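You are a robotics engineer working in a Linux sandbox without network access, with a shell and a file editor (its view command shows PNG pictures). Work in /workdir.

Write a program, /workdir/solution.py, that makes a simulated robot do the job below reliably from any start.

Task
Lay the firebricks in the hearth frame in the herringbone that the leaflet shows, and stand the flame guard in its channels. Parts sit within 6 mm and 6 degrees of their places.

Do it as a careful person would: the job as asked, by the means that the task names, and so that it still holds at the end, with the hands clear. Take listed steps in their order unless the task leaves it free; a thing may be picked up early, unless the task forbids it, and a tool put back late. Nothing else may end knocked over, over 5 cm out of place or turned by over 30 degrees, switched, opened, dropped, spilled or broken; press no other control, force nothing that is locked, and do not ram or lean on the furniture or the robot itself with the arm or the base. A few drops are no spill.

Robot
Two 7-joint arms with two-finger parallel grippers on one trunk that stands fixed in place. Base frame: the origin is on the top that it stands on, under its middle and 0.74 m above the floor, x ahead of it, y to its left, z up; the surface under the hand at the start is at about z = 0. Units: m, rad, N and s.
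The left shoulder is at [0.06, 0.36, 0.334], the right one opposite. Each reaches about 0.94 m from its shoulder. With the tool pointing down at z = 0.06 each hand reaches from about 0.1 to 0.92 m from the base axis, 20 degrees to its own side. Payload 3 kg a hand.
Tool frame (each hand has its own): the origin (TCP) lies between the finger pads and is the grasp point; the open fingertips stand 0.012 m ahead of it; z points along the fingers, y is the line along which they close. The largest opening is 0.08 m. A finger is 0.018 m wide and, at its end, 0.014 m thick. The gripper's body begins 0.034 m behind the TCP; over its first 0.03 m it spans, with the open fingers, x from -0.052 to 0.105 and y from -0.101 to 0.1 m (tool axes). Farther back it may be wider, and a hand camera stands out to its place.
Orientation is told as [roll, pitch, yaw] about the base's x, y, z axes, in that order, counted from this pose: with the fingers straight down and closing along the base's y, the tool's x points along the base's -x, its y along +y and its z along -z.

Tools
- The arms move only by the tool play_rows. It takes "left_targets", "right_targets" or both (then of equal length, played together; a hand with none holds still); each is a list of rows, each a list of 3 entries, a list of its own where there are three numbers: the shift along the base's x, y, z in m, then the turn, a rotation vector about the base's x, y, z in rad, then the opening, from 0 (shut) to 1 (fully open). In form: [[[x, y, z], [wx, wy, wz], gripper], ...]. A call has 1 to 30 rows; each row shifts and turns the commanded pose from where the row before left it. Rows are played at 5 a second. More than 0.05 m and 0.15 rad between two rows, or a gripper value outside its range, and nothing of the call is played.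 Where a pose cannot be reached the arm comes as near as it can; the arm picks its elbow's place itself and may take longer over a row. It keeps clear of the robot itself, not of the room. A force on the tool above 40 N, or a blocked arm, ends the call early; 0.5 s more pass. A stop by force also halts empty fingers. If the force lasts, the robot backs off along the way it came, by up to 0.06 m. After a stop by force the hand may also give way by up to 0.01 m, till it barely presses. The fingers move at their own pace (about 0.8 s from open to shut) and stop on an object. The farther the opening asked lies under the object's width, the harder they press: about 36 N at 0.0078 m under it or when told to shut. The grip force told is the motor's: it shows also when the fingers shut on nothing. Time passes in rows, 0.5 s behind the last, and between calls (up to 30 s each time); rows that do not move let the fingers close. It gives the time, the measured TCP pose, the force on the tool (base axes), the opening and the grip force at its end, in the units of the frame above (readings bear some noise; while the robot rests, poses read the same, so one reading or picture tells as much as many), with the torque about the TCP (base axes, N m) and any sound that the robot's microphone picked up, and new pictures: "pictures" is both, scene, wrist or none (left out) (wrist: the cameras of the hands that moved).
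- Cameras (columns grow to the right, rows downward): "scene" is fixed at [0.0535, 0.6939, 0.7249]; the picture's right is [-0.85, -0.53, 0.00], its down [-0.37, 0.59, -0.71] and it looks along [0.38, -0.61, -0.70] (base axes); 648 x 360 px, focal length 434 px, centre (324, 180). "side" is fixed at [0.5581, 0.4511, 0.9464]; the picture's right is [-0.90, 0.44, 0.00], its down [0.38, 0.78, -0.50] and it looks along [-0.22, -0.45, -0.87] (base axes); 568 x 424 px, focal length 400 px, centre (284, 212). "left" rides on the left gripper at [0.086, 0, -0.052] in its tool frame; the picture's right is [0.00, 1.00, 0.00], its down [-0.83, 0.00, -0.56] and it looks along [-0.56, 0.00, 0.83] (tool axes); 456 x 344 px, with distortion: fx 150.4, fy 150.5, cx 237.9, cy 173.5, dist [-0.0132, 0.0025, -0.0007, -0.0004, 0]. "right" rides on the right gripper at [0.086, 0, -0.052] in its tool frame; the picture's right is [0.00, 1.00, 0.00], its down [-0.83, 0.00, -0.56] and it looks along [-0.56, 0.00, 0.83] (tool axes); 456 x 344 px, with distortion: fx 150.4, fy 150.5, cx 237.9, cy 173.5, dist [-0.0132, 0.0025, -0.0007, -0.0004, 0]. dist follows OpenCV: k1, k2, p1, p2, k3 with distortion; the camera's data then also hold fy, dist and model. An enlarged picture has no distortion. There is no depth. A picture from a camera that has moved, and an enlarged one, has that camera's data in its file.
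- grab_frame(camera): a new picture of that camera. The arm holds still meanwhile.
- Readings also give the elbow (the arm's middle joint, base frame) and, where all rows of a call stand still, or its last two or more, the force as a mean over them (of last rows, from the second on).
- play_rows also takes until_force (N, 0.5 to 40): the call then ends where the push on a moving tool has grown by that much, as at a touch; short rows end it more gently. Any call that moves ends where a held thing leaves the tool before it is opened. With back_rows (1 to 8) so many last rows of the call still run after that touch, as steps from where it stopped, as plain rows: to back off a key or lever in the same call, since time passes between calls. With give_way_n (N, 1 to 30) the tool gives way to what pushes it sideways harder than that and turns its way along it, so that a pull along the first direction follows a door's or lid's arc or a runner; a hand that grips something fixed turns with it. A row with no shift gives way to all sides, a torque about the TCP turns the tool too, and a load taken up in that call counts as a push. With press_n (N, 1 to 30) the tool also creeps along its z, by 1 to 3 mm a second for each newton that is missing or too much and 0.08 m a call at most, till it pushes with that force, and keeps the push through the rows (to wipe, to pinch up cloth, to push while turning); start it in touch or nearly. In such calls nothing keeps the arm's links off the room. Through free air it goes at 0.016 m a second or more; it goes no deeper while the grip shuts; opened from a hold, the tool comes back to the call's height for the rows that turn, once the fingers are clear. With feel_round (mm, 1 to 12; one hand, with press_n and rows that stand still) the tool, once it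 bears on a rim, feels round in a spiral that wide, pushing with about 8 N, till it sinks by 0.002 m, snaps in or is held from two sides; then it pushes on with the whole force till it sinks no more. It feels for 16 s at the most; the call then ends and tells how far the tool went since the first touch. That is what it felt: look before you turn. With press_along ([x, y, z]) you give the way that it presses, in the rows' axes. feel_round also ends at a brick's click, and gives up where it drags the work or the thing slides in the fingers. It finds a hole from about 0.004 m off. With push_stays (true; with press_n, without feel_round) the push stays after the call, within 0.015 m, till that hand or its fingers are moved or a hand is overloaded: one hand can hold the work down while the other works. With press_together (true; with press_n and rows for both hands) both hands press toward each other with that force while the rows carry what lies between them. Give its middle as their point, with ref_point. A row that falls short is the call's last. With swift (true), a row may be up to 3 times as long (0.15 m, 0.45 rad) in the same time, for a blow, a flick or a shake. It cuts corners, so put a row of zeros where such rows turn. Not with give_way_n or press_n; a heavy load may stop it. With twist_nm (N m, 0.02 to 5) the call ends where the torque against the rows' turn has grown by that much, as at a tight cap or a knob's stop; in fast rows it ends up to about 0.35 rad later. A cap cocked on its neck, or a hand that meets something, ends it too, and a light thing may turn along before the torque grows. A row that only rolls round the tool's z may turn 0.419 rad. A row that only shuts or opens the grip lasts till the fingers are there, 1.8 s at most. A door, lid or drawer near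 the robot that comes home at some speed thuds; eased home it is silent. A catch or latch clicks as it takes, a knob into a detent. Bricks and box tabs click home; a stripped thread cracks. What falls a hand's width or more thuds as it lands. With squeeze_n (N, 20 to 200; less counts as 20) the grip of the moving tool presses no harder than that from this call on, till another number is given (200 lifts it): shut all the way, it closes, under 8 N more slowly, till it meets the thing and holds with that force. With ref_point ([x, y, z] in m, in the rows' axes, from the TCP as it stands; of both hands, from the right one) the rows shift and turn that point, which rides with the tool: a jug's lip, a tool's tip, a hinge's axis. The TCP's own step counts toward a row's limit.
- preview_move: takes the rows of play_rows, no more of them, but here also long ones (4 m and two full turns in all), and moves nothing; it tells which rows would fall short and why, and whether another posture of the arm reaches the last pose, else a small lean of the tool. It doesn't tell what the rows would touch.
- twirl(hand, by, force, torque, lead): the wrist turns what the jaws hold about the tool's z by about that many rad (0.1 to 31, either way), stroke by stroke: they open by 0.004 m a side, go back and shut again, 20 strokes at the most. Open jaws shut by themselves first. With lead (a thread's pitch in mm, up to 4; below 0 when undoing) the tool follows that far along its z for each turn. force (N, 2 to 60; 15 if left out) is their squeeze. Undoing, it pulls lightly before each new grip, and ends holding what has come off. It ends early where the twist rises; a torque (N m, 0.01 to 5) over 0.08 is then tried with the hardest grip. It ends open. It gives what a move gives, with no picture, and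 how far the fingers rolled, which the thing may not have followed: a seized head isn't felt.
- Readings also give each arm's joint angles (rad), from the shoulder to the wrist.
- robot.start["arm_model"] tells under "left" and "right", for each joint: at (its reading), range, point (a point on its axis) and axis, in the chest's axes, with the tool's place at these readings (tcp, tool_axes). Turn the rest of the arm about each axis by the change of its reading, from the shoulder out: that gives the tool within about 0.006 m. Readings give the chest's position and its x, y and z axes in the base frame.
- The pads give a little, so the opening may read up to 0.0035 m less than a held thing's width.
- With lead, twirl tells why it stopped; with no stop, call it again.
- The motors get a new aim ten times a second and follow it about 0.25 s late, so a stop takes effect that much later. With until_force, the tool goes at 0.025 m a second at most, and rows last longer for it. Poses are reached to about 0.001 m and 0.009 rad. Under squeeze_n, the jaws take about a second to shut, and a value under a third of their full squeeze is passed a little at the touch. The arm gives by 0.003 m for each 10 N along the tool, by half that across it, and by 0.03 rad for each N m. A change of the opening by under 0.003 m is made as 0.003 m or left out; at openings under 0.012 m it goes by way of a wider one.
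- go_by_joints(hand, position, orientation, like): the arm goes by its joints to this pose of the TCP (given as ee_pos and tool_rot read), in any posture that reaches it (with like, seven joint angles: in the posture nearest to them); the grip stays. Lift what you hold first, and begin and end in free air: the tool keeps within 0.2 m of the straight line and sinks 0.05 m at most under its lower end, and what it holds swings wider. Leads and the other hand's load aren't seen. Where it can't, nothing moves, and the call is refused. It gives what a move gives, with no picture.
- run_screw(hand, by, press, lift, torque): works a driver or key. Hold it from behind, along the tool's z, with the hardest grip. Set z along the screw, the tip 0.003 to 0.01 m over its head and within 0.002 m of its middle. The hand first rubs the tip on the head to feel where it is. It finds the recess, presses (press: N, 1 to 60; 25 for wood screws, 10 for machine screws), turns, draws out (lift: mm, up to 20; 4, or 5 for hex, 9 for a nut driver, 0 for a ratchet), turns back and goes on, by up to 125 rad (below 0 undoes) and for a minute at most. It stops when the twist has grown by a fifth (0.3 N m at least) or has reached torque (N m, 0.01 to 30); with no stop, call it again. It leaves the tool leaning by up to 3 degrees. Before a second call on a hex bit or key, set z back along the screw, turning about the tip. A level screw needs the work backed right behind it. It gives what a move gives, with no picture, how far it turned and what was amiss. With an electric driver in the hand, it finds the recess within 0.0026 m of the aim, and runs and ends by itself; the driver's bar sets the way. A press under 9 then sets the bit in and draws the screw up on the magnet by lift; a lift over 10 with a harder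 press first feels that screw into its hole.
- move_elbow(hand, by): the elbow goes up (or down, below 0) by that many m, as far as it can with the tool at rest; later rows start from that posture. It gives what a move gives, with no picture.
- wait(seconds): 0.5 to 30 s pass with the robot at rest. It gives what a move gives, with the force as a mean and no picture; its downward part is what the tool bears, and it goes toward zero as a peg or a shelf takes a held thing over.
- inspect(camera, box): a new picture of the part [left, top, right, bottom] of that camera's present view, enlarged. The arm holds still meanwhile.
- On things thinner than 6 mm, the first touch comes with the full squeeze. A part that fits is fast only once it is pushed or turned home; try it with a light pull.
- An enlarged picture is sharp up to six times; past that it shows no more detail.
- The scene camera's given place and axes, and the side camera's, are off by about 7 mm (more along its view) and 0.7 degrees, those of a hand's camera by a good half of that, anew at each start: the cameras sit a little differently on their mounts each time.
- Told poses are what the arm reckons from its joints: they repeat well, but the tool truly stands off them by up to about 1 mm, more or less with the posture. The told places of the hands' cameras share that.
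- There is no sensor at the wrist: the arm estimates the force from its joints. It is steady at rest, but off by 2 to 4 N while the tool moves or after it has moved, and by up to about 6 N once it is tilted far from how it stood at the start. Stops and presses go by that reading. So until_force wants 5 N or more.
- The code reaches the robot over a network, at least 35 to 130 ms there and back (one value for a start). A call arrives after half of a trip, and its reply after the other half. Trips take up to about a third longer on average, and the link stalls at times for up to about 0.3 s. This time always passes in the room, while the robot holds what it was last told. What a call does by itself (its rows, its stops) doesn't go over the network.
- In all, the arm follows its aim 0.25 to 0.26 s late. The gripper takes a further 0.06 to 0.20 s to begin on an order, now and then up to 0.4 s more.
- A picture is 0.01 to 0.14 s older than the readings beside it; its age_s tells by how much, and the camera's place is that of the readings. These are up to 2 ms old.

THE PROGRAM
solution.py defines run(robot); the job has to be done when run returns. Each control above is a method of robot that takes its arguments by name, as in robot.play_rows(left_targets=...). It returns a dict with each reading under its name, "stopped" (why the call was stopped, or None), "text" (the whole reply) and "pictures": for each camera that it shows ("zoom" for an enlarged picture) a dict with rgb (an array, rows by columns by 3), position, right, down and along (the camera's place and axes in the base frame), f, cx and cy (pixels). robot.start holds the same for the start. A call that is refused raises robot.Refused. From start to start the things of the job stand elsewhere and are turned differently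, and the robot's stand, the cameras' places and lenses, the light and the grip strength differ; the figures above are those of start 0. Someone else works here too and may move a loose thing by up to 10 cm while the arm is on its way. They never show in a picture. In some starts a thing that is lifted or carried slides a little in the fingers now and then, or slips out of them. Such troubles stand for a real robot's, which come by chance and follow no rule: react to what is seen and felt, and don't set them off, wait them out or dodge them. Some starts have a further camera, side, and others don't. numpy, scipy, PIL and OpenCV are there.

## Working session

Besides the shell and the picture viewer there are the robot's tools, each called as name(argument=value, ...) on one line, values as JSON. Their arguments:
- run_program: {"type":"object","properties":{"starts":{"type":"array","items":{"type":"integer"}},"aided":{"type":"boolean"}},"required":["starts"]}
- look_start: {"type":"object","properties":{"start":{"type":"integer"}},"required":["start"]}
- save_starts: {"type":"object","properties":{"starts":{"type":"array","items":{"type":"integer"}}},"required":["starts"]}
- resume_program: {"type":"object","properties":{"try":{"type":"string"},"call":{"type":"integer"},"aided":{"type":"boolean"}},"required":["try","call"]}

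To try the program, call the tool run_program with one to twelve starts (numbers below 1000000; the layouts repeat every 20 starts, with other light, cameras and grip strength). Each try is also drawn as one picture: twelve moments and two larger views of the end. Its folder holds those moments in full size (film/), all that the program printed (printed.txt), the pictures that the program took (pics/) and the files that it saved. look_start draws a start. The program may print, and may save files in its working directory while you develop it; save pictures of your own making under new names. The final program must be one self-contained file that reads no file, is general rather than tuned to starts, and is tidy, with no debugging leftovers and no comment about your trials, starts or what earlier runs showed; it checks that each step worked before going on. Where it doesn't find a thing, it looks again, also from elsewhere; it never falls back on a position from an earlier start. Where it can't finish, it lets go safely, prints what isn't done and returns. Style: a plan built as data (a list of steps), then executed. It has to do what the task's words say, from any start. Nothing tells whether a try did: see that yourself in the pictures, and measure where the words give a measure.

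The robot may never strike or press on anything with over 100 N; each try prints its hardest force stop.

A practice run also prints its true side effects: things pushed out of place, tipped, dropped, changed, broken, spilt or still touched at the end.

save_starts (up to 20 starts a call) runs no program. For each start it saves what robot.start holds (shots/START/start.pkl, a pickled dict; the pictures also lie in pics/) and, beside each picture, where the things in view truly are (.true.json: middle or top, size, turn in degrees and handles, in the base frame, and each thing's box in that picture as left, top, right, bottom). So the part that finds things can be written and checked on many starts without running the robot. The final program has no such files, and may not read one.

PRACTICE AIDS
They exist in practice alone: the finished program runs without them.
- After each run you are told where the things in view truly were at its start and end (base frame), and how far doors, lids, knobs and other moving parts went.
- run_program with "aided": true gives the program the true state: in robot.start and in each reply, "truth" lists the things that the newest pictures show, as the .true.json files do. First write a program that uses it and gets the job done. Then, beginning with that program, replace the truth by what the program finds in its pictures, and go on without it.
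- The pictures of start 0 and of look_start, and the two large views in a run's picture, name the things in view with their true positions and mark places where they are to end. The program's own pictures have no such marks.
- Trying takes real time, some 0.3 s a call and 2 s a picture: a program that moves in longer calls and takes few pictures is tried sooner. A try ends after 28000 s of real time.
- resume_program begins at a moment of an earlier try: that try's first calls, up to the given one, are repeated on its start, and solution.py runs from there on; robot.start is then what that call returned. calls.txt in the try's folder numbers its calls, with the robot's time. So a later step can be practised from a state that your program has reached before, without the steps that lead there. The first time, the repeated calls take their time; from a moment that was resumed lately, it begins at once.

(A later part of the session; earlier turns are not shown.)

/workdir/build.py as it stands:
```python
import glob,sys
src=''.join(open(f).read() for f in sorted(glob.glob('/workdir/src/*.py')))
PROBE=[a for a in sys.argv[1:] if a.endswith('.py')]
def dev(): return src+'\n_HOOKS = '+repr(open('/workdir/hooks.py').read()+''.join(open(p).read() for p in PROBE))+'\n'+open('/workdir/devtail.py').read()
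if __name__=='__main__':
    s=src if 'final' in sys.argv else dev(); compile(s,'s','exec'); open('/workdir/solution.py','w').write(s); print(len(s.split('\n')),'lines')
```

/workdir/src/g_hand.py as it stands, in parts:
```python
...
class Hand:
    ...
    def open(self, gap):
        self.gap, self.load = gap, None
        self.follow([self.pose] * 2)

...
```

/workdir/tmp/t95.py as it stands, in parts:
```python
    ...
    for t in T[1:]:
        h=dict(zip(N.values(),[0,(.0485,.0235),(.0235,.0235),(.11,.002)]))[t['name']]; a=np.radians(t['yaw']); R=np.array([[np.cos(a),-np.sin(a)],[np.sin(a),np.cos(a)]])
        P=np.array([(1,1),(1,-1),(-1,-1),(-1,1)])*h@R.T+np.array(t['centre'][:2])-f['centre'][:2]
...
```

View /workdir/tmp/m.png

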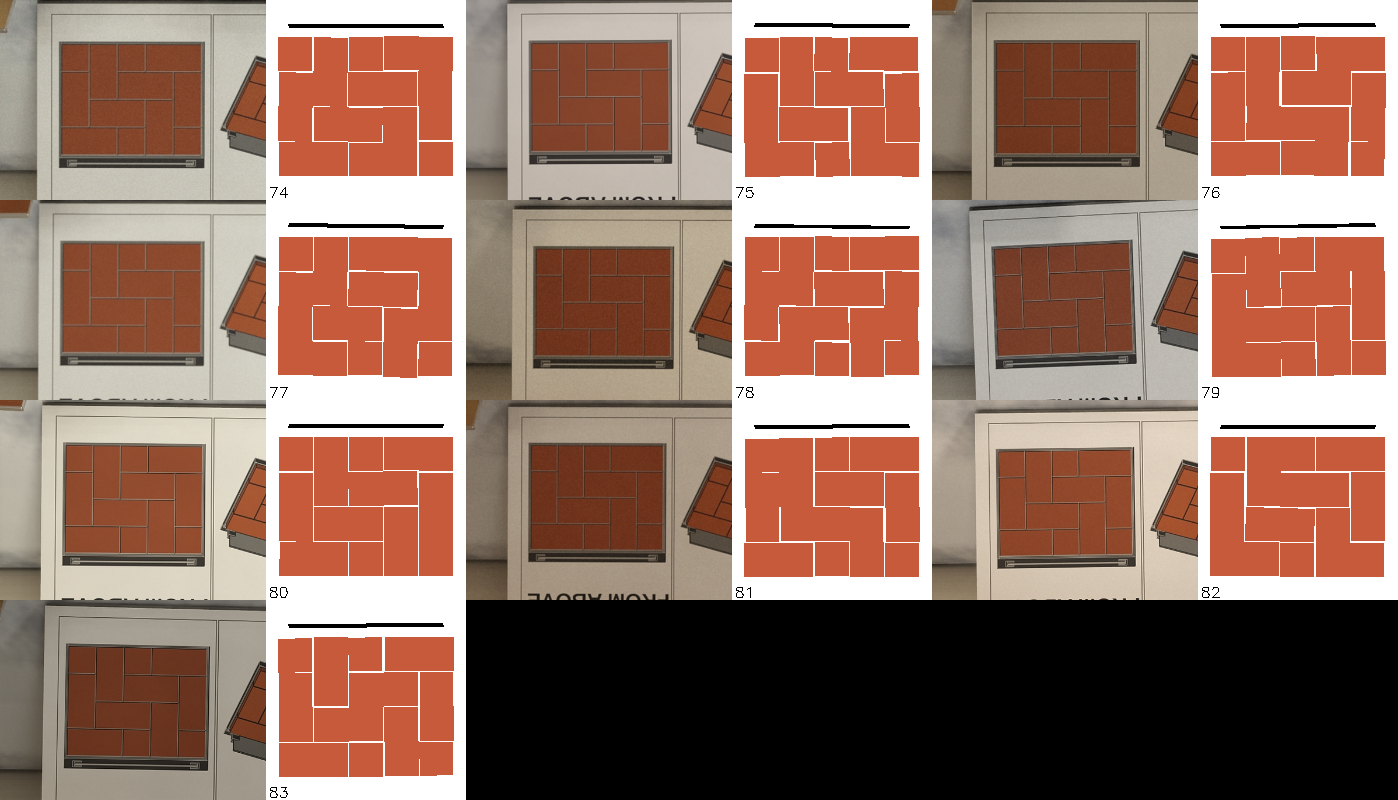

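run_program(starts=[84,85,86,87,88,89,90,91,92,93])

```text
start 84: the program ran to its end; ended at 640 s after 542 calls; force stops 0; side effects: none; picture: runs/047_start84/film.png
truly, at the start (base frame, m): hearth frame middle [0.378, -0.042, 0.015], turned -87.0 degrees; long firebrick middle [0.35, -0.502, 0.019], turned -79.0 degrees; square firebrick middle [0.439, -0.46, 0.019], turned -22.0 degrees; long firebrick middle [0.333, -0.308, 0.019], turned -93.0 degrees; square firebrick middle [0.406, -0.313, 0.019], turned 39.0 degrees; long firebrick middle [0.22, -0.474, 0.019], turned 152.0 degrees; long firebrick middle [0.208, -0.284, 0.019], turned -94.0 degrees; long firebrick middle [0.528, 0.232, 0.019], turned -76.0 degrees; long firebrick middle [0.35, 0.348, 0.019], turned 7.0 degrees; long firebrick middle [0.24, 0.161, 0.019], turned -156.0 degrees; square firebrick middle [0.44, 0.202, 0.019], turned -31.0 degrees; square firebrick middle [0.474, 0.336, 0.019], turned -150.0 degrees; long firebrick middle [0.208, 0.286, 0.018], turned 92.0 degrees; flame guard middle [0.493, -0.384, 0.038], turned -93.0 degrees; firebrick hearth leaflet middle [0.645, -0.066, 0.133], turned -91.0 degrees; parts board middle [0.359, -0.376, 0.017], turned -93.0 degrees
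truly, at the end (base frame, m): hearth frame middle [0.378, -0.042, 0.015], turned -87.0 degrees; long firebrick middle [0.363, 0.058, 0.015], turned 3.0 degrees; square firebrick middle [0.443, -0.038, 0.015], turned 4.0 degrees; long firebrick middle [0.322, -0.096, 0.015], turned 4.0 degrees; square firebrick middle [0.295, -0.048, 0.015], turned 93.0 degrees; long firebrick middle [0.396, -0.066, 0.015], turned -86.0 degrees; long firebrick middle [0.417, 0.011, 0.015], turned 2.0 degrees; long firebrick middle [0.29, 0.027, 0.015], turned -87.0 degrees; long firebrick middle [0.342, -0.019, 0.015], turned -86.0 degrees; long firebrick middle [0.375, -0.142, 0.015], turned -176.0 degrees; square firebrick middle [0.3, -0.147, 0.015], turned -87.0 degrees; square firebrick middle [0.437, 0.063, 0.015], turned -177.0 degrees; long firebrick middle [0.448, -0.113, 0.015], turned 93.0 degrees; flame guard middle [0.484, -0.036, 0.034], turned -87.0 degrees; parts board middle [0.359, -0.376, 0.017], turned -93.0 degrees
The hearth is finished.

start 85: the program ran to its end; ended at 679 s after 524 calls; force stops 0; side effects: none; picture: runs/047_start85/film.png
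truly, at the start (base frame, m): hearth frame middle [0.339, -0.052, 0.015], turned 7.0 degrees; long firebrick middle [0.345, -0.431, 0.019], turned -90.0 degrees; square firebrick middle [0.43, -0.415, 0.019], turned -90.0 degrees; long firebrick middle [0.348, -0.317, 0.019], turned 96.0 degrees; square firebrick middle [0.43, -0.315, 0.019], turned -90.0 degrees; long firebrick middle [0.207, -0.448, 0.018], turned 130.0 degrees; long firebrick middle [0.26, -0.299, 0.019], turned -90.0 degrees; long firebrick middle [0.524, 0.301, 0.019], turned -178.0 degrees; long firebrick middle [0.426, 0.224, 0.019], turned 101.0 degrees; long firebrick middle [0.222, 0.192, 0.019], turned 169.0 degrees; square firebrick middle [0.54, 0.226, 0.018], turned 19.0 degrees; square firebrick middle [0.502, 0.385, 0.019], turned -152.0 degrees; long firebrick middle [0.336, 0.339, 0.019], turned -66.0 degrees; flame guard middle [0.51, -0.365, 0.038], turned -90.0 degrees; firebrick hearth leaflet middle [0.641, -0.05, 0.133], turned -90.0 degrees; parts board middle [0.375, -0.365, 0.017], turned -90.0 degrees
truly, at the end (base frame, m): hearth frame middle [0.339, -0.052, 0.015], turned 7.0 degrees; long firebrick middle [0.362, -0.033, 0.015], turned -173.0 degrees; square firebrick middle [0.331, 0.014, 0.015], turned 7.0 degrees; long firebrick middle [0.44, -0.05, 0.015], turned -83.0 degrees; square firebrick middle [0.45, -0.124, 0.015], turned -83.0 degrees; long firebrick middle [0.405, 0.023, 0.015], turned -173.0 degrees; long firebrick middle [0.285, -0.019, 0.015], turned -83.0 degrees; long firebrick middle [0.276, -0.145, 0.015], turned -173.0 degrees; long firebrick middle [0.396, -0.104, 0.015], turned 98.0 degrees; long firebrick middle [0.318, -0.09, 0.015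], turned -173.0 degrees; square firebrick middle [0.231, 0.001, 0.015], turned -83.0 degrees; square firebrick middle [0.351, -0.136, 0.015], turned -173.0 degrees; long firebrick middle [0.241, -0.074, 0.015], turned -83.0 degrees; flame guard middle [0.325, 0.053, 0.034], turned 7.0 degrees; parts board middle [0.375, -0.365, 0.017], turned -90.0 degrees
The hearth is finished.

start 86: the program ran to its end; ended at 676 s after 537 calls; force stops 0; side effects: none; picture: runs/047_start86/film.png
truly, at the start (base frame, m): hearth frame middle [0.338, -0.093, 0.015], turned 170.0 degrees; long firebrick middle [0.325, -0.493, 0.019], turned 49.0 degrees; square firebrick middle [0.418, -0.526, 0.019], turned -71.0 degrees; long firebrick middle [0.337, -0.375, 0.019], turned -96.0 degrees; square firebrick middle [0.445, -0.4, 0.019], turned -171.0 degrees; long firebrick middle [0.239, -0.498, 0.019], turned -96.0 degrees; long firebrick middle [0.237, -0.328, 0.019], turned -71.0 degrees; long firebrick middle [0.334, 0.184, 0.019], turned -92.0 degrees; long firebrick middle [0.423, 0.326, 0.019], turned 154.0 degrees; long firebrick middle [0.214, 0.218, 0.019], turned 174.0 degrees; square firebrick middle [0.427, 0.23, 0.019], turned 96.0 degrees; square firebrick middle [0.515, 0.209, 0.019], turned 46.0 degrees; long firebrick middle [0.272, 0.325, 0.019], turned -92.0 degrees; flame guard middle [0.494, -0.458, 0.038], turned -96.0 degrees; firebrick hearth leaflet middle [0.641, -0.1, 0.133], turned -90.0 degrees; parts board middle [0.367, 0.249, 0.004], turned -92.0 degrees
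truly, at the end (base frame, m): hearth frame middle [0.338, -0.093, 0.015], turned 170.0 degrees; long firebrick middle [0.38, -0.142, 0.015], turned -101.0 degrees; square firebrick middle [0.326, -0.159, 0.015], turned -9.0 degrees; long firebrick middle [0.439, -0.102, 0.015], turned -100.0 degrees; square firebrick middle [0.426, -0.176, 0.015], turned -101.0 degrees; long firebrick middle [0.31, -0.105, 0.015], turned -10.0 degrees; long firebrick middle [0.253, -0.145, 0.015], turned 170.0 degrees; long firebrick middle [0.3, -0.028, 0.015], turned -101.0 degrees; long firebrick middle [0.427, -0.024, 0.015], turned 170.0 degrees; long firebrick middle [0.241, -0.066, 0.015], turned 79.0 degrees; square firebrick middle [0.255, 0.007, 0.015], turned 79.0 degrees; square firebrick middle [0.354, -0.01, 0.015], turned 80.0 degrees; long firebrick middle [0.369, -0.064, 0.015], turned -10.0 degrees; flame guard middle [0.319, -0.197, 0.034], turned -10.0 degrees
The hearth is finished.

start 87: the program ran to its end; ended at 709 s after 563 calls; force stops 0; side effects: none; picture: runs/047_start87/film.png
truly, at the start (base frame, m): hearth frame middle [0.342, -0.042, 0.015], turned 8.0 degrees; long firebrick middle [0.343, -0.442, 0.019], turned -89.0 degrees; square firebrick middle [0.431, -0.473, 0.019], turned 90.0 degrees; long firebrick middle [0.342, -0.311, 0.019], turned -89.0 degrees; square firebrick middle [0.427, -0.326, 0.019], turned -89.0 degrees; long firebrick middle [0.215, -0.471, 0.019], turned -163.0 degrees; long firebrick middle [0.237, -0.277, 0.019], turned -129.0 degrees; long firebrick middle [0.345, 0.199, 0.019], turned -90.0 degrees; long firebrick middle [0.492, 0.391, 0.019], turned -140.0 degrees; long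 firebrick middle [0.217, 0.217, 0.019], turned -154.0 degrees; square firebrick middle [0.523, 0.208, 0.019], turned 91.0 degrees; square firebrick middle [0.546, 0.29, 0.017], turned 79.0 degrees; long firebrick middle [0.249, 0.325, 0.019], turned -86.0 degrees; flame guard middle [0.507, -0.375, 0.038], turned -89.0 degrees; firebrick hearth leaflet middle [0.641, -0.05, 0.133], turned -90.0 degrees; parts board middle [0.372, -0.376, 0.017], turned -89.0 degrees
truly, at the end (base frame, m): hearth frame middle [0.342, -0.042, 0.015], turned 8.0 degrees; long firebrick middle [0.286, -0.009, 0.015], turned 98.0 degrees; square firebrick middle [0.332, 0.023, 0.015], turned -172.0 degrees; long firebrick middle [0.4, -0.094, 0.015], turned -82.0 degrees; square firebrick middle [0.454, -0.11, 0.015], turned -82.0 degrees; long firebrick middle [0.406, 0.034, 0.015], turned 9.0 degrees; long firebrick middle [0.443, -0.037, 0.015], turned -82.0 degrees; long firebrick middle [0.323, -0.08, 0.015], turned -172.0 degrees; long firebrick middle [0.28, -0.137, 0.015], turned -172.0 degrees; long firebrick middle [0.244, -0.067, 0.015], turned 99.0 degrees; square firebrick middle [0.355, -0.126, 0.015], turned 9.0 degrees; square firebrick middle [0.233, 0.008, 0.015], turned 9.0 degrees; long firebrick middle [0.365, -0.024, 0.015], turned -172.0 degrees; flame guard middle [0.327, 0.063, 0.034], turned 8.0 degrees; parts board middle [0.373, -0.376, 0.017], turned -89.0 degrees
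The hearth is finished.

start 88: the program ran to its end; ended at 1563 s after 1094 calls; force stops 0; side effects: none; picture: runs/047_start88/film.png
truly, at the start (base frame, m): hearth frame middle [0.35, -0.06, 0.015], turned 98.0 degrees; long firebrick middle [0.353, -0.464, 0.019], turned -26.0 degrees; square firebrick middle [0.449, -0.438, 0.019], turned -73.0 degrees; long firebrick middle [0.325, -0.297, 0.019], turned -87.0 degrees; square firebrick middle [0.411, -0.308, 0.019], turned -87.0 degrees; long firebrick middle [0.215, -0.439, 0.019], turned 139.0 degrees; long firebrick middle [0.24, -0.302, 0.019], turned -87.0 degrees; long firebrick middle [0.226, 0.356, 0.019], turned 62.0 degrees; long firebrick middle [0.544, 0.244, 0.016], turned 123.0 degrees; long firebrick middle [0.241, 0.198, 0.019], turned 34.0 degrees; square firebrick middle [0.349, 0.191, 0.019], turned -148.0 degrees; square firebrick middle [0.48, 0.377, 0.019], turned -61.0 degrees; long firebrick middle [0.331, 0.354, 0.019], turned -92.0 degrees; flame guard middle [0.493, -0.354, 0.038], turned -87.0 degrees; firebrick hearth leaflet middle [0.641, -0.05, 0.133], turned -90.0 degrees; parts board middle [0.359, -0.361, 0.017], turned -87.0 degrees
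truly, at the end (base frame, m): hearth frame middle [0.35, -0.06, 0.015], turned 98.0 degrees; long firebrick middle [0.373, -0.158, 0.015], turned 8.0 degrees; square firebrick middle [0.299, -0.168, 0.015], turned -82.0 degrees; long firebrick middle [0.402, -0.002, 0.015], turned 8.0 degrees; square firebrick middle [0.42, 0.05, 0.015], turned -82.0 degrees; long firebrick middle [0.33, -0.037, 0.015], turned -82.0 degrees; long firebrick middle [0.316, -0.115, 0.015], turned 7.0 degrees; long firebrick middle [0.274, 0.005, 0.015], turned 97.0 degrees; long firebrick middle [0.443, -0.124, 0.015], turned 97.0 degrees; long firebrick middle [0.345, 0.041, 0.015], turned 8.0 degrees; square firebrick middle [0.284, -0.069, 0.015], turned -172.0 degrees; square firebrick middle [0.432, -0.05, 0.015], turned -82.0 degrees; long firebrick middle [0.386, -0.08, 0.015], turned 98.0 degrees; flame guard middle [0.245, -0.074, 0.034], turned -82.0 degrees; parts board middle [0.356, -0.362, 0.017], turned -87.0 degrees
lay brick 11: the left hand has lost what it held
lay brick 11: the left hand has lost what it held
lay brick 12: the right hand has lost what it held
stand the guard: the right hand has lost what it held
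stand the guard: the left arm finds no way
stand the guard: the guard is not where it was
stand the guard: the fingers have not closed on the guard
stand the guard: the guard does not go between the posts
The hearth is finished.

start 89: the program ran to its end; ended at 813 s after 633 calls; force stops 0; side effects: none; picture: runs/047_start89/film.png
truly, at the start (base frame, m): hearth frame middle [0.349, 0.064, 0.015], turned -17.0 degrees; long firebrick middle [0.232, -0.391, 0.019], turned -14.0 degrees; square firebrick middle [0.434, -0.351, 0.019], turned 9.0 degrees; long firebrick middle [0.368, -0.225, 0.019], turned 33.0 degrees; square firebrick middle [0.342, -0.352, 0.019], turned -58.0 degrees; long firebrick middle [0.223, -0.308, 0.019], turned 0.0 degrees; long firebrick middle [0.203, -0.16, 0.018], turned -5.0 degrees; long firebrick middle [0.345, 0.299, 0.019], turned -90.0 degrees; long firebrick middle [0.345, 0.431, 0.019], turned -90.0 degrees; long firebrick middle [0.207, 0.282, 0.018], turned -126.0 degrees; square firebrick middle [0.21, 0.402, 0.018], turned -40.0 degrees; square firebrick middle [0.529, 0.399, 0.019], turned 156.0 degrees; long firebrick middle [0.434, 0.506, 0.018], turned -113.0 degrees; flame guard middle [0.51, -0.265, 0.038], turned -90.0 degrees; firebrick hearth leaflet middle [0.641, 0.05, 0.133], turned -90.0 degrees; parts board middle [0.375, 0.365, 0.004], turned -90.0 degrees
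truly, at the end (base frame, m): hearth frame middle [0.349, 0.064, 0.015], turned -17.0 degrees; long firebrick middle [0.379, 0.071, 0.015], turned -17.0 degrees; square firebrick middle [0.367, 0.126, 0.015], turned 73.0 degrees; long firebrick middle [0.253, 0.004, 0.015], turned -17.0 degrees; square firebrick middle [0.42, -0.046, 0.015], turned -17.0 degrees; long firebrick middle [0.315, 0.039, 0.015], turned 164.0 degrees; long firebrick middle [0.25, 0.083, 0.015], turned -107.0 degrees; long firebrick middle [0.442, 0.025, 0.015], turned -107.0 degrees; long firebrick middle [0.313, 0.118, 0.015], turned -107.0 degrees; long firebrick middle [0.44, 0.106, 0.015], turned -16.0 degrees; square firebrick middle [0.272, 0.155, 0.015], turned 74.0 degrees; square firebrick middle [0.325, -0.017, 0.015], turned -107.0 degrees; long firebrick middle [0.379, -0.008, 0.015], turned 73.0 degrees; flame guard middle [0.379, 0.165, 0.034], turned -17.0 degrees; parts board middle [0.375, 0.365, 0.004], turned -90.0 degrees
lay brick 5: the brick is not where it was
The hearth is finished.

start 90: the program ran to its end; ended at 871 s after 663 calls; force stops 0; side effects: none; picture: runs/047_start90/film.png
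truly, at the start (base frame, m): hearth frame middle [0.327, -0.034, 0.015], turned -176.0 degrees; long firebrick middle [0.342, -0.417, 0.019], turned 94.0 degrees; square firebrick middle [0.434, -0.484, 0.019], turned 44.0 degrees; long firebrick middle [0.345, -0.299, 0.019], turned -90.0 degrees; square firebrick middle [0.221, -0.371, 0.019], turned -37.0 degrees; long firebrick middle [0.229, -0.501, 0.018], turned -120.0 degrees; long firebrick middle [0.205, -0.227, 0.017], turned 134.0 degrees; long firebrick middle [0.345, 0.199, 0.019], turned -90.0 degrees; long firebrick middle [0.303, 0.329, 0.019], turned 41.0 degrees; long firebrick middle [0.211, 0.206, 0.019], turned 44.0 degrees; square firebrick middle [0.546, 0.219, 0.017], turned -138.0 degrees; square firebrick middle [0.432, 0.25, 0.019], turned 83.0 degrees; long firebrick middle [0.507, 0.364, 0.019], turned 88.0 degrees; flame guard middle [0.51, -0.365, 0.038], turned -90.0 degrees; firebrick hearth leaflet middle [0.641, -0.05, 0.133], turned -90.0 degrees; parts board middle [0.375, 0.265, 0.004], turned -90.0 degrees
truly, at the end (base frame, m): hearth frame middle [0.327, -0.034, 0.015], turned -176.0 degrees; long firebrick middle [0.426, -0.019, 0.015], turned -86.0 degrees; square firebrick middle [0.222, 0.043, 0.015], turned -176.0 degrees; long firebrick middle [0.273, 0.022, 0.015], turned -86.0 degrees; square firebrick middle [0.432, -0.094, 0.015], turned 4.0 degrees; long firebrick middle [0.303, -0.052, 0.015], turned -176.0 degrees; long firebrick middle [0.256, -0.106, 0.015], turned 4.0 degrees; long firebrick middle [0.226, -0.031, 0.015], turned -86.0 degrees; long firebrick middle [0.35, 0.0, 0.015], turned 4.0 degrees; long firebrick middle [0.38, -0.073, 0.015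], turned 94.0 degrees; square firebrick middle [0.33, -0.101, 0.015], turned -86.0 degrees; square firebrick middle [0.321, 0.05, 0.015], turned 4.0 degrees; long firebrick middle [0.396, 0.054, 0.015], turned 4.0 degrees; flame guard middle [0.335, -0.139, 0.034], turned 4.0 degrees; parts board middle [0.376, -0.365, 0.017], turned -90.0 degrees
lay brick 6: the brick is not where it was
lay brick 6: the right hand has lost what it held
The hearth is finished.

start 91: the program ran to its end; ended at 629 s after 494 calls; force stops 0; side effects: none; picture: runs/047_start91/film.png
truly, at the start (base frame, m): hearth frame middle [0.343, -0.041, 0.015], turned -85.0 degrees; long firebrick middle [0.284, -0.486, 0.019], turned 40.0 degrees; square firebrick middle [0.361, -0.381, 0.019], turned -15.0 degrees; long firebrick middle [0.328, -0.273, 0.019], turned -54.0 degrees; square firebrick middle [0.46, -0.39, 0.019], turned -133.0 degrees; long firebrick middle [0.226, -0.394, 0.019], turned 1.0 degrees; long firebrick middle [0.216, -0.257, 0.019], turned -78.0 degrees; long firebrick middle [0.36, 0.191, 0.019], turned -3.0 degrees; long firebrick middle [0.387, 0.369, 0.019], turned 71.0 degrees; long firebrick middle [0.234, 0.215, 0.019], turned -52.0 degrees; square firebrick middle [0.48, 0.297, 0.019], turned -152.0 degrees; square firebrick middle [0.489, 0.382, 0.019], turned 42.0 degrees; long firebrick middle [0.257, 0.331, 0.019], turned -92.0 degrees; flame guard middle [0.51, -0.365, 0.038], turned -90.0 degrees; firebrick hearth leaflet middle [0.641, -0.05, 0.133], turned -90.0 degrees; parts board middle [0.375, -0.365, 0.017], turned -90.0 degrees
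truly, at the end (base frame, m): hearth frame middle [0.343, -0.041, 0.015], turned -85.0 degrees; long firebrick middle [0.415, -0.11, 0.015], turned 95.0 degrees; square firebrick middle [0.408, -0.036, 0.015], turned 5.0 degrees; long firebrick middle [0.252, 0.026, 0.015], turned -85.0 degrees; square firebrick middle [0.4, 0.064, 0.015], turned -85.0 degrees; long firebrick middle [0.379, 0.012, 0.015], turned 5.0 degrees; long firebrick middle [0.36, -0.065, 0.015], turned 95.0 degrees; long firebrick middle [0.34, -0.142, 0.015], turned 5.0 degrees; long firebrick middle [0.287, -0.096, 0.015], turned 4.0 degrees; long firebrick middle [0.306, -0.02, 0.015], turned -85.0 degrees; square firebrick middle [0.258, -0.048, 0.015], turned -175.0 degrees; square firebrick middle [0.266, -0.148, 0.015], turned 5.0 degrees; long firebrick middle [0.324, 0.058, 0.015], turned 5.0 degrees; flame guard middle [0.449, -0.032, 0.034], turned -85.0 degrees; parts board middle [0.376, -0.365, 0.017], turned -90.0 degrees
The hearth is finished.

start 92: the program ran to its end; ended at 678 s after 578 calls; force stops 0; side effects: none; picture: runs/047_start92/film.png
truly, at the start (base frame, m): hearth frame middle [0.351, -0.074, 0.015], turned -90.0 degrees; long firebrick middle [0.344, -0.482, 0.019], turned -90.0 degrees; square firebrick middle [0.408, -0.447, 0.019], turned 173.0 degrees; long firebrick middle [0.343, -0.35, 0.019], turned -90.0 degrees; square firebrick middle [0.405, -0.368, 0.019], turned -86.0 degrees; long firebrick middle [0.235, -0.552, 0.018], turned 68.0 degrees; long firebrick middle [0.239, -0.301, 0.019], turned 64.0 degrees; long firebrick middle [0.403, 0.209, 0.019], turned 160.0 degrees; long firebrick middle [0.324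, 0.311, 0.019], turned -87.0 degrees; long firebrick middle [0.218, 0.216, 0.019], turned 74.0 degrees; square firebrick middle [0.235, 0.321, 0.019], turned -61.0 degrees; square firebrick middle [0.542, 0.192, 0.016], turned 148.0 degrees; long firebrick middle [0.464, 0.352, 0.019], turned -172.0 degrees; flame guard middle [0.509, -0.414, 0.038], turned -90.0 degrees; firebrick hearth leaflet middle [0.641, -0.1, 0.133], turned -90.0 degrees; parts board middle [0.374, -0.415, 0.017], turned -90.0 degrees
truly, at the end (base frame, m): hearth frame middle [0.351, -0.074, 0.015], turned -90.0 degrees; long firebrick middle [0.34, 0.027, 0.015], turned 0.0 degrees; square firebrick middle [0.266, -0.175, 0.015], turned -89.0 degrees; long firebrick middle [0.368, -0.099, 0.015], turned -89.0 degrees; square firebrick middle [0.418, -0.075, 0.015], turned -90.0 degrees; long firebrick middle [0.417, -0.149, 0.015], turned -90.0 degrees; long firebrick middle [0.392, -0.024, 0.015], turned -180.0 degrees; long firebrick middle [0.292, -0.123, 0.015], turned -177.0 degrees; long firebrick middle [0.341, -0.175, 0.015], turned -180.0 degrees; long firebrick middle [0.315, -0.047, 0.015], turned 90.0 degrees; square firebrick middle [0.415, 0.026, 0.015], turned -180.0 degrees; square firebrick middle [0.266, -0.074, 0.015], turned 91.0 degrees; long firebrick middle [0.266, 0.0, 0.015], turned 90.0 degrees; flame guard middle [0.457, -0.073, 0.034], turned 90.0 degrees; parts board middle [0.374, -0.415, 0.017], turned -90.0 degrees
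lay brick 1: the brick is not where it was
lay brick 5: the right hand has lost what it held
The hearth is finished.

start 93: the program ran to its end; ended at 661 s after 538 calls; force stops 0; side effects: none; picture: runs/047_start93/film.png
truly, at the start (base frame, m): hearth frame middle [0.328, -0.034, 0.015], turned 178.0 degrees; long firebrick middle [0.341, -0.441, 0.019], turned -86.0 degrees; square firebrick middle [0.424, -0.419, 0.019], turned -86.0 degrees; long firebrick middle [0.331, -0.309, 0.019], turned -86.0 degrees; square firebrick middle [0.433, -0.327, 0.019], turned -38.0 degrees; long firebrick middle [0.276, -0.48, 0.019], turned 94.0 degrees; long firebrick middle [0.232, -0.282, 0.019], turned 158.0 degrees; long firebrick middle [0.538, 0.273, 0.019], turned 159.0 degrees; long firebrick middle [0.393, 0.247, 0.019], turned -9.0 degrees; long firebrick middle [0.21, 0.233, 0.018], turned -133.0 degrees; square firebrick middle [0.491, 0.171, 0.019], turned 77.0 degrees; square firebrick middle [0.379, 0.386, 0.019], turned 115.0 degrees; long firebrick middle [0.213, 0.356, 0.019], turned -157.0 degrees; flame guard middle [0.501, -0.364, 0.038], turned -86.0 degrees; firebrick hearth leaflet middle [0.641, -0.05, 0.133], turned -90.0 degrees; parts board middle [0.375, 0.265, 0.004], turned -90.0 degrees
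truly, at the end (base frame, m): hearth frame middle [0.328, -0.034, 0.015], turned 178.0 degrees; long firebrick middle [0.429, -0.028, 0.015], turned 88.0 degrees; square firebrick middle [0.325, -0.1, 0.015], turned -3.0 degrees; long firebrick middle [0.281, 0.027, 0.015], turned -92.0 degrees; square firebrick middle [0.425, -0.104, 0.015], turned -2.0 degrees; long firebrick middle [0.378, -0.078, 0.015], turned -92.0 degrees; long firebrick middle [0.355, -0.001, 0.015], turned 178.0 degrees; long firebrick middle [0.23, -0.02, 0.015], turned 88.0 degrees; long firebrick middle [0.406, 0.047, 0.015], turned -3.0 degrees; long firebrick middle [0.25, -0.098, 0.015], turned 177.0 degrees; square firebrick middle [0.332, 0.05, 0.015], turned 88.0 degrees; square firebrick middle [0.232, 0.055, 0.015], turned 88.0 degrees; long firebrick middle [0.304, -0.05, 0.015], turned 178.0 degrees; flame guard middle [0.323, -0.139, 0.034], turned -2.0 degrees; parts board middle [0.366, -0.373, 0.017], turned -86.0 degrees
The hearth is finished.
```

```bash
cd /workdir && cat > tmp/end047.txt <<'E'
84 F .378 -.042 -87;L .363 .058 3;S .443 -.038 4;L .322 -.096 4;S .295 -.048 93;L .396 -.066 -86;L .417 .011 2;L .29 .027 -87;L .342 -.019 -86;L .375 -.142 -176;S .3 -.147 -87;S .437 .063 -177;L .448 -.113 93;G .484 -.036 -87
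85 F .339 -.052 7;L .362 -.033 -173;S .331 .014 7;L .44 -.05 -83;S .45 -.124 -83;L .405 .023 -173;L .285 -.019 -83;L .276 -.145 -173;L .396 -.104 98;L .318 -.09 -173;S .231 .001 -83;S .351 -.136 -173;L .241 -.074 -83;G .325 .053 7
86 F .338 -.093 170;L .38 -.142 -101;S .326 -.159 -9;L .439 -.102 -100;S .426 -.176 -101;L .31 -.105 -10;L .253 -.145 170;L .3 -.028 -101;L .427 -.024 170;L .241 -.066 79;S .255 .007 79;S .354 -.01 80;L .369 -.064 -10;G .319 -.197 -10
87 F .342 -.042 8;L .286 -.009 98;S .332 .023 -172;L .4 -.094 -82;S .454 -.11 -82;L .406 .034 9;L .443 -.037 -82;L .323 -.08 -172;L .28 -.137 -172;L .244 -.067 99;S .355 -.126 9;S .233 .008 9;L .365 -.024 -172;G .327 .063 8
88 F .35 -.06 98;L .373 -.158 8;S .299 -.168 -82;L .402 -.002 8;S .42 .05 -82;L .33 -.037 -82;L .316 -.115 7;L .274 .005 97;L .443 -.124 97;L .345 .041 8;S .284 -.069 -172;S .432 -.05 -82;L .386 -.08 98;G .245 -.074 -82
89 F .349 .064 -17;L .379 .071 -17;S .367 .126 73;L .253 .004 -17;S .42 -.046 -17;L .315 .039 164;L .25 .083 -107;L .442 .025 -107;L .313 .118 -107;L .44 .106 -16;S .272 .155 74;S .325 -.017 -107;L .379 -.008 73;G .379 .165 -17
90 F .327 -.034 -176;L .426 -.019 -86;S .222 .043 -176;L .273 .022 -86;S .432 -.094 4;L .303 -.052 -176;L .256 -.106 4;L .226 -.031 -86;L .35 0 4;L .38 -.073 94;S .33 -.101 -86;S .321 .05 4;L .396 .054 4;G .335 -.139 4
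91 F .343 -.041 -85;L .415 -.11 95;S .408 -.036 5;L .252 .026 -85;S .4 .064 -85;L .379 .012 5;L .36 -.065 95;L .34 -.142 5;L .287 -.096 4;L .306 -.02 -85;S .258 -.048 -175;S .266 -.148 5;L .324 .058 5;G .449 -.032 -85
92 F .351 -.074 -90;L .34 .027 0;S .266 -.175 -89;L .368 -.099 -89;S .418 -.075 -90;L .417 -.149 -90;L .392 -.024 -180;L .292 -.123 -177;L .341 -.175 -180;L .315 -.047 90;S .415 .026 -180;S .266 -.074 91;L .266 0 90;G .457 -.073 90
93 F .328 -.034 178;L .429 -.028 88;S .325 -.1 -3;L .281 .027 -92;S .425 -.104 -2;L .378 -.078 -92;L .355 -.001 178;L .23 -.02 88;L .406 .047 -3;L .25 -.098 177;S .332 .05 88;S .232 .055 88;L .304 -.05 178;G .323 -.139 -2
E
sed -i 's/(\.0485,\.0235),(\.0235,\.0235)/(.047,.022),(.022,.022)/' tmp/t95.py && python tmp/t95.py 047; cat src/j_guard.py
```

```text
84 bricks 12 cells 20 max 2.4 mm 1 deg; guard 0.5 mm 0 deg
85 bricks 12 cells 20 max 1.9 mm 1 deg; guard 1.1 mm 0 deg
86 bricks 12 cells 20 max 2.0 mm 1 deg; guard 0.7 mm 0 deg
87 bricks 12 cells 20 max 2.2 mm 1 deg; guard 0.2 mm 0 deg
88 bricks 12 cells 20 max 2.1 mm 1 deg; guard 0.8 mm 0 deg
89 bricks 12 cells 20 max 1.8 mm 1 deg; guard 1.1 mm 0 deg
90 bricks 12 cells 20 max 2.0 mm 0 deg; guard 1.0 mm 0 deg
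91 bricks 12 cells 20 max 2.8 mm 1 deg; guard 0.5 mm 0 deg
92 bricks 12 cells 20 max 2.8 mm 3 deg; guard 1.0 mm 0 deg
93 bricks 12 cells 20 max 2.2 mm 1 deg; guard 1.6 mm 0 deg
# ---------------------------------------------------------------------------------- standing the guard

GUARD_GAP = 0.024                           # the opening round the guard
GUARD_GRIP = pose((0, 0, 0.007 + FINGERTIP)) @ FINGERS_DOWN     # the tool's pose in the guard's frame
LOW_CORNER = pose(GUARD.halves[0] * (1, 0, -1))
LEDGE = pose((0, -0.04, 2 * HALF_HEIGHT))   # from its seat to where it stands on the bricks
SLANT = 0.05                                # with which the guard goes into the first channel
GUARD_LIFT = 0.05
PINCH_GAP = 0.076                           # the opening across the guard's width
PINCH = inverse(ON_SIDE) @ flat_pose(0, 0, FINGERTIP - GUARD.halves[0, 1], np.pi) @ FINGERS_DOWN     # as it lies with its y up
END_GRIP = pose((-0.09, 0, 0)) @ GUARD_GRIP @ pose(turn=(0, -0.4, 0))       # leaves room for a hand that pinches the guard


class Fitter(Worker):
    """Takes the flame guard and stands it in the frame's channels."""

    @property
    def seat(self):
        return self.scene.frame.pose @ GUARD_IN_FRAME

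    def stand(self):
        guard = self.scene.guard
        if not guard:
            raise Trouble("the flame guard is not to be seen")
        guard.pose = unrolled(right_way_up(guard))
        if tilt_of(guard.pose) < 0.7:
            ends = [self.ways_to(at, GUARD_GRIP) for at in (guard.pose, self.seat)]
            hand = min(self.hands, key=lambda hand: sum(min(hand.effort(*way) for way in ways) for ways in ends))
            if distance(guard.pose, self.seat) > 0.006 or not self.survey.guard_stands(hand):
                self.take(hand)
                self.bring(hand)
        elif choice := self.choose_pinch():
            giver, turn, pinch = choice
            self.pick_up(giver, turn, pinch)
            self.hand_over(giver, giver.other)
            self.regrip(giver.other)
            self.bring(giver.other)
        else:
            self.drag(self.ways_clear([guard], lambda guard, things: guard.boxes.gap_to(things) / 3))

    def ways_to(self, at, tool):
        """For both ways round, a pose above that of the tool with the guard at `at`, and the way down."""
        return [(raised(at @ turn @ tool, GUARD_LIFT), [at @ turn @ tool]) for turn in half_turns(self.scene.guard)]

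    def grasp(self, hand, grip, width):
        hand.shut()
        if not -0.0025 < hand.opening - width < 0.002:
            raise Trouble("the fingers have not closed on the guard")
        hand.load, hand.held = self.scene.guard, inverse(grip)
        self.scene.guard_waits, self.scene.guard_taken = False, True

    def take(self, hand):
        """Takes the standing guard by its faces."""
        self.survey.measure_guard(self.survey.guard_views(hand, self.scene.guard))
        guard = self.scene.guard
        hand.gap = GUARD_GAP
        ways = self.ways_to(levelled(guard.pose) if tilt_of(guard.pose) < 0.05 else guard.pose, GUARD_GRIP)
        above, (grip,) = ways[hand.travel(ways)]
        hand.settle(backed(grip, 0.028))
        hand.feel_to(grip)
        hand.settle(grip)
        self.grasp(hand, GUARD_GRIP, 2 * guard.half[1])
        hand.feel_to(above, 20)

    # ---- a guard that has fallen over

    def choose_pinch(self):
        """The hand, the way round and the spot at which the lying guard is best pinched; None if there is no room."""
        scene, guard = self.scene, self.scene.guard

        def cost(hand, turn, pinch):
            tool = guard.pose @ turn @ pinch
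            room = min(HAND_BODY.at(tool).gap_to(scene.obstacles(guard)),
                       finger_boxes(PINCH_GAP).at(backed(tool, 0.002)).gap_to(scene.things(guard)))
            from_tried = np.array([distance(tool, old) for _, old in self.tried])
            if room < 0 or (from_tried < 0.04).sum() > 1:
                return np.inf
            return hand.effort(backed(tool, GUARD_LIFT), [tool]) + 20 * pinch[0, 3] + (from_tried < 0.02).sum()

        pinches = [shifted(PINCH, (along, 0, 0)) for along in (0, 0.015, 0.03)]
        choices = itertools.product(self.hands, (np.eye(4), pose(turn=(0, np.pi, 0))), pinches)
        lowest, choice = min(((cost(*choice), choice) for choice in choices), key=lambda pair: pair[0])
        return choice if lowest < np.inf else None

    def pick_up(self, hand, turn, pinch):
        """Pinches the lying guard by its long edges, with the fingertips just off the ground, and lifts it."""
        guard = self.scene.guard
        guard.pose = guard.pose @ turn
        self.tried.append((hand, guard.pose @ pinch))
        hand.other.park()
        hand.gap = PINCH_GAP
        hand.travel([(backed(guard.pose @ pinch, GUARD_LIFT), [guard.pose @ pinch])])
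        self.survey.measure_guard(hand.views(guard.boxes.corners()))
        guard.pose = unrolled(guard.pose)
        tool = guard.pose @ pinch
        hand.move(backed(tool, 0.012), 0.01)
        hand.settle(backed(tool, 0.012))
        if hand.touch(backed(tool, -0.006), 6, 0.001):
            hand.move(backed(hand.pose, 0.0004))
        else:
            pinch = backed(pinch, -0.006)
        self.grasp(hand, pinch, 2 * guard.half[2])
        hand.move(raised(hand.pose, 0.07), 0.01)
        self.tried.pop()

    def hand_over(self, giver, taker):
        """The giver holds the guard out between the arms, and the taker grips its faces near one end."""
        guard = giver.load
        offers = [pose((0.42, 0, 0.27), (np.copysign(0.75, taker.arm.shoulder[1]), 0, 0)) @ tool_pose(0, 0, 0, yaw) for yaw in (0, np.pi)]
        giver.travel([(offer, [backed(offer, GUARD_LIFT)]) for offer in offers])
        drooping = [guard.pose @ pose(turn=(0, 0, droop)) for droop in (-0.3, -0.15, 0.15, 0.3)]
        refit(giver.views(guard.boxes.corners()), guard, drooping, PINCHED, Boxes(), 0.005)
        guard.pose = max((guard.pose, guard.pose @ pose(turn=(np.pi, 0, 0))), key=lambda a: a[2, 2])
        giver.hold(guard)
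        taker.gap, grip = 0.05, guard.pose @ END_GRIP
        taker.travel([(backed(grip, GUARD_LIFT), [grip])])
        taker.feel_to(grip)
        self.grasp(taker, END_GRIP, 2 * guard.half[1])
        giver.open(PINCH_GAP)
        giver.move(backed(giver.pose, GUARD_LIFT))
        giver.park()

    def regrip(self, hand):
        """Stands the guard on the hearth and slides the fingers along it to its middle."""
        guard, tool = hand.load, inverse(hand.held)
        rests = [self.scene.frame.pose @ flat_pose(0, 0, SEAT + HALF_HEIGHT + guard.half[2], k * np.pi / 2) for k in range(4)]
        rests = [rest for rest in rests if HAND_BODY.at(rest @ tool).gap_to(self.scene.room) > 0.005]
        rest = rests[hand.travel([(raised(rest @ tool, GUARD_LIFT), [rest @ tool, rest @ GUARD_GRIP]) for rest in rests])]
        self.square(hand, rest)
        hand.open(0.012)
        hand.feel_to(rest @ GUARD_GRIP)
        self.grasp(hand, GUARD_GRIP, 2 * guard.half[1])
        hand.move(raised(hand.pose, GUARD_LIFT), 0.01)

    # ---- putting it in

    def bring(self, hand):
        guard = hand.load
        turns = half_turns(guard)
        turn = turns[hand.travel(self.ways_to(self.seat, inverse(hand.held)))]
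        for attempt in range(4):
            self.survey.follow_hearth(hand.views(self.scene.frame.boxes.corners()))
            self.square(hand, self.seat @ LEDGE @ turn)
            hand.move(raised(hand.pose, GUARD_LIFT - LEDGE[2, 3]), 0.01)
            try:
                self.let_in(hand, self.seat @ turn, turns[attempt % 2])
                break
            except Trouble:
                if not hand.load:
                    raise
                hand.feel_to(raised(self.seat @ turn @ inverse(hand.held), GUARD_LIFT), 25)
        else:
            raise Trouble("the guard does not go between the posts")
        hand.open(GUARD_GAP)
        guard.pose = self.seat @ turn
        hand.move(raised(hand.pose, GUARD_LIFT), 0.01)
        if not self.survey.guard_stands(hand):
            raise Trouble("the guard does not stand in its channels")

    @staticmethod
    def square(hand, rest):
        """Presses the guard's lower edge on a level surface. That levels it in the fingers and tells how far it sticks out."""
        tool = rest @ inverse(hand.held)
        hand.move(raised(tool, hand.pose[2, 3] - tool[2, 3]))
        hand.settle(raised(tool, 0.018))
        if not hand.touch(raised(tool, -0.014), 14):
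            raise Trouble("the guard is not in the fingers as it should be")
        hand.held = inverse(raised(tool, hand.pose[2, 3] - tool[2, 3])) @ rest

    @staticmethod
    def let_in(hand, seat, end):
        """Dips one corner into its channel, slides it up to the channel's end and then lowers the other one."""
        def tool(short, height, slant):
            return seat @ end @ LOW_CORNER @ pose((-short, 0, height), (0, slant, 0)) @ inverse(end @ LOW_CORNER) @ inverse(hand.held)

        dipped = POST_HEIGHT - 0.008
        hand.move(tool(0.005, POST_HEIGHT + 0.016, SLANT), 0.01)
        hand.settle(tool(0.005, POST_HEIGHT + 0.005, SLANT))
        hand.feel_to(tool(0.005, dipped, SLANT), 7)
        for _ in range(2):
            hand.touch(tool(-0.005, dipped, SLANT), 7, 0.0005)
            short = (inverse(seat @ end)[:3, :3] @ (tool(0, dipped, SLANT) - hand.pose)[:3, 3])[0] + 0.0008
            if short < 0.003:
                break
        hand.settle(tool(short, dipped, SLANT))
        hand.feel_to(tool(short, dipped - 0.002, 0), 10)
        hand.touch(tool(short, -0.001, 0), 14)
        if hand.pose[2, 3] > tool(short, 0.007, 0)[2, 3]:
            raise Trouble("the guard sticks")
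```

View /workdir/runs/047_start88/film.png

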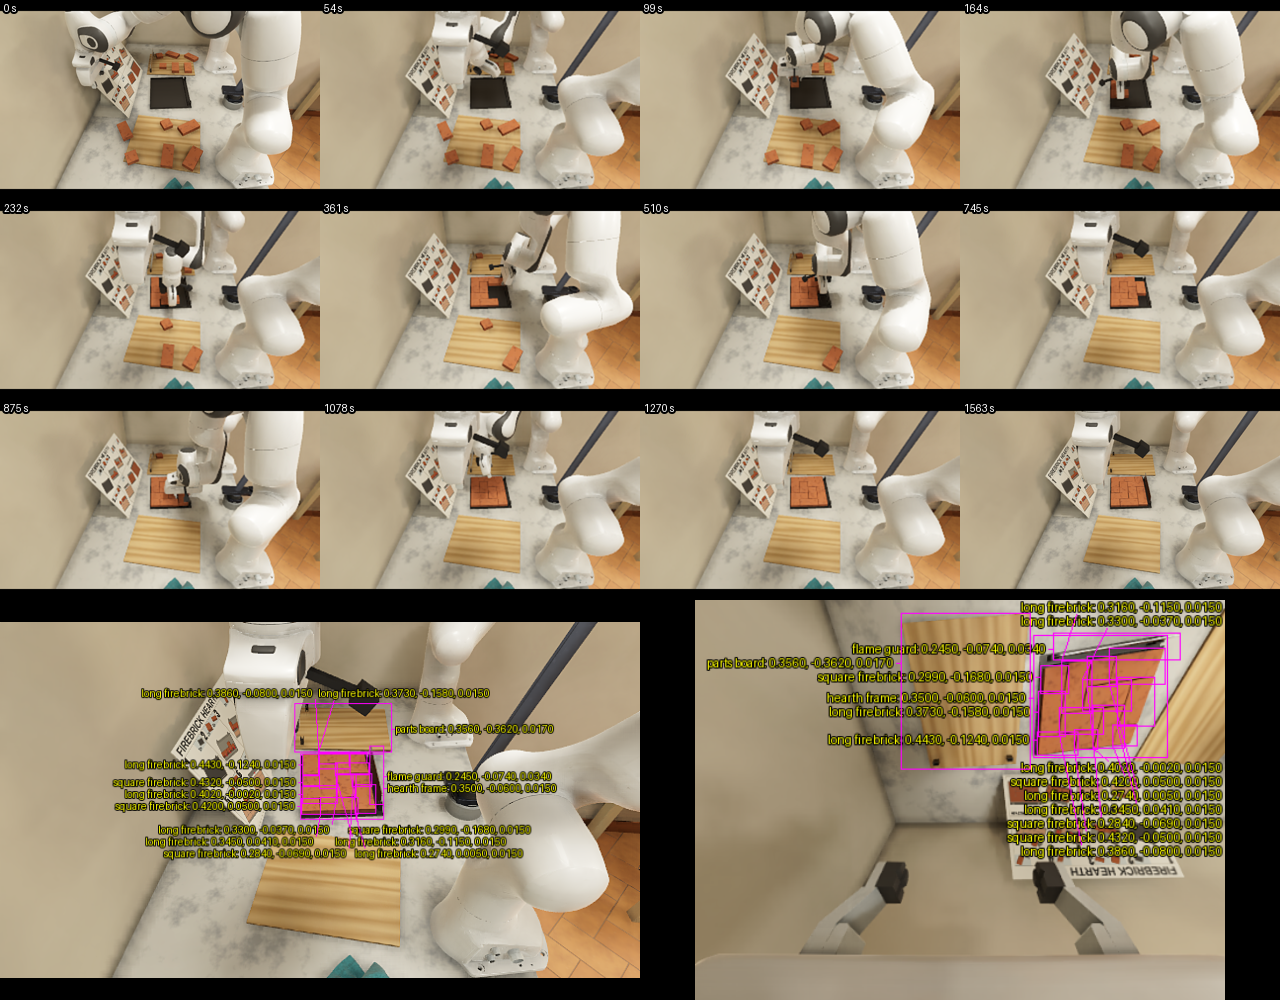

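```bash
cd /workdir && python build.py
```

```text
2219 lines
```

run_program(starts=[88], aided=true)

```text
start 88: the program ran to its end; ended at 765 s after 589 calls; force stops 0; side effects: none; picture: runs/048_start88/film.png
truly, at the start (base frame, m): hearth frame middle [0.35, -0.06, 0.015], turned 98.0 degrees; long firebrick middle [0.353, -0.464, 0.019], turned -26.0 degrees; square firebrick middle [0.449, -0.438, 0.019], turned -73.0 degrees; long firebrick middle [0.325, -0.297, 0.019], turned -87.0 degrees; square firebrick middle [0.411, -0.308, 0.019], turned -87.0 degrees; long firebrick middle [0.215, -0.439, 0.019], turned 139.0 degrees; long firebrick middle [0.24, -0.302, 0.019], turned -87.0 degrees; long firebrick middle [0.226, 0.356, 0.019], turned 62.0 degrees; long firebrick middle [0.544, 0.244, 0.016], turned 123.0 degrees; long firebrick middle [0.241, 0.198, 0.019], turned 34.0 degrees; square firebrick middle [0.349, 0.191, 0.019], turned -148.0 degrees; square firebrick middle [0.48, 0.377, 0.019], turned -61.0 degrees; long firebrick middle [0.331, 0.354, 0.019], turned -92.0 degrees; flame guard middle [0.493, -0.354, 0.038], turned -87.0 degrees; firebrick hearth leaflet middle [0.641, -0.05, 0.133], turned -90.0 degrees; parts board middle [0.359, -0.361, 0.017], turned -87.0 degrees
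truly, at the end (base frame, m): hearth frame middle [0.35, -0.06, 0.015], turned 98.0 degrees; long firebrick middle [0.374, -0.159, 0.015], turned 7.0 degrees; square firebrick middle [0.298, -0.168, 0.015], turned 8.0 degrees; long firebrick middle [0.402, -0.004, 0.015], turned -172.0 degrees; square firebrick middle [0.419, 0.048, 0.015], turned -82.0 degrees; long firebrick middle [0.331, -0.037, 0.015], turned 98.0 degrees; long firebrick middle [0.317, -0.115, 0.015], turned 7.0 degrees; long firebrick middle [0.275, 0.006, 0.015], turned 98.0 degrees; long firebrick middle [0.444, -0.124, 0.015], turned 98.0 degrees; long firebrick middle [0.346, 0.04, 0.015], turned 8.0 degrees; square firebrick middle [0.285, -0.069, 0.015], turned -172.0 degrees; square firebrick middle [0.434, -0.05, 0.015], turned -82.0 degrees; long firebrick middle [0.388, -0.081, 0.015], turned -82.0 degrees; flame guard middle [0.245, -0.074, 0.034], turned -82.0 degrees; parts board middle [0.357, -0.362, 0.017], turned -87.0 degrees
The hearth is finished.
```

```bash
cd /workdir && python - <<'E'
import glob,os,re,cv2,numpy as np,json
run='runs/047_start88'
C=[l.split() for l in open(run+'/calls.txt')]
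ins=[(int(c[0]),float(c[1])) for c in C if c[3]=='inspect']
z=sorted(glob.glob(run+'/pics/*_zoom.png'),key=lambda f:int(os.path.basename(f).split('_')[0])); print(len(ins),len(z))
s=''
for c in C[740:]:
    k={'inspect':'i','play_rows':'p','preview_move':'v','go_by_joints':'J'}.get(c[3],c[3]); n=int(c[0])
    s+=(f' [{n} {float(c[1]):.0f}s]' if n%20==0 else '')+k
print(s)
E
```

```text
339 339
ppiivpiiivppppppppp [760 996s]pppvpiivpiivpiivpiiv [780 1020s]piiJvpiivpiiJvpiivpi [800 1068s]ivpiivpiivpiiJvpiivp [820 1086s]iivpiiiJJvpiivpiivpi [840 1136s]ivpiivpiiJvpiivpiivp [860 1186s]iiivpppppppppppvpJJv [880 1214s]piivpiivpiivpiivpiiJ [900 1232s]vpiivpiiJvpiiivppppp [920 1286s]pppppvpiippppppppppp [940 1319s]pppppppiippppppppppp [960 1349s]pppppppiippppppppppp [980 1379s]pppppiippppppppppppp [1000 1407s]vppppvpJJJvpiivpiivp [1020 1436s]iivpiivpiiJJvpiivpii [1040 1483s]vpiiivppppppppppvpii [1060 1515s]pppppppppppppppppppv [1080 1549s]piiiJJvpiivpiiJ
```

```bash
cd /workdir && cat > tmp/t96.py <<'E'
import glob,os,sys,cv2,numpy as np
run='runs/'+sys.argv[1]; want=eval(sys.argv[2])
C=[l.split() for l in open(run+'/calls.txt')]
ins=[int(c[0]) for c in C if c[3]=='inspect']
z=sorted(glob.glob(run+'/pics/*_zoom.png'),key=lambda f:int(os.path.basename(f).split('_')[0]))
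T=[]
for w in want:
    k=min(range(len(ins)),key=lambda k:abs(ins[k]-w)); im=cv2.resize(cv2.imread(z[k]),(400,300)); cv2.putText(im,str(ins[k]),(4,20),0,0.7,(255,255,0),2); T.append(im)
while len(T)%4: T.append(T[0]*0)
cv2.imwrite('tmp/m.png',np.vstack([np.hstack(T[i:i+4]) for i in range(0,len(T),4)]))
E
python tmp/t96.py 047_start88 "[747,769,773,810,825,841,861,883,911,928,948,1042]"
```

```text
(no output)
```

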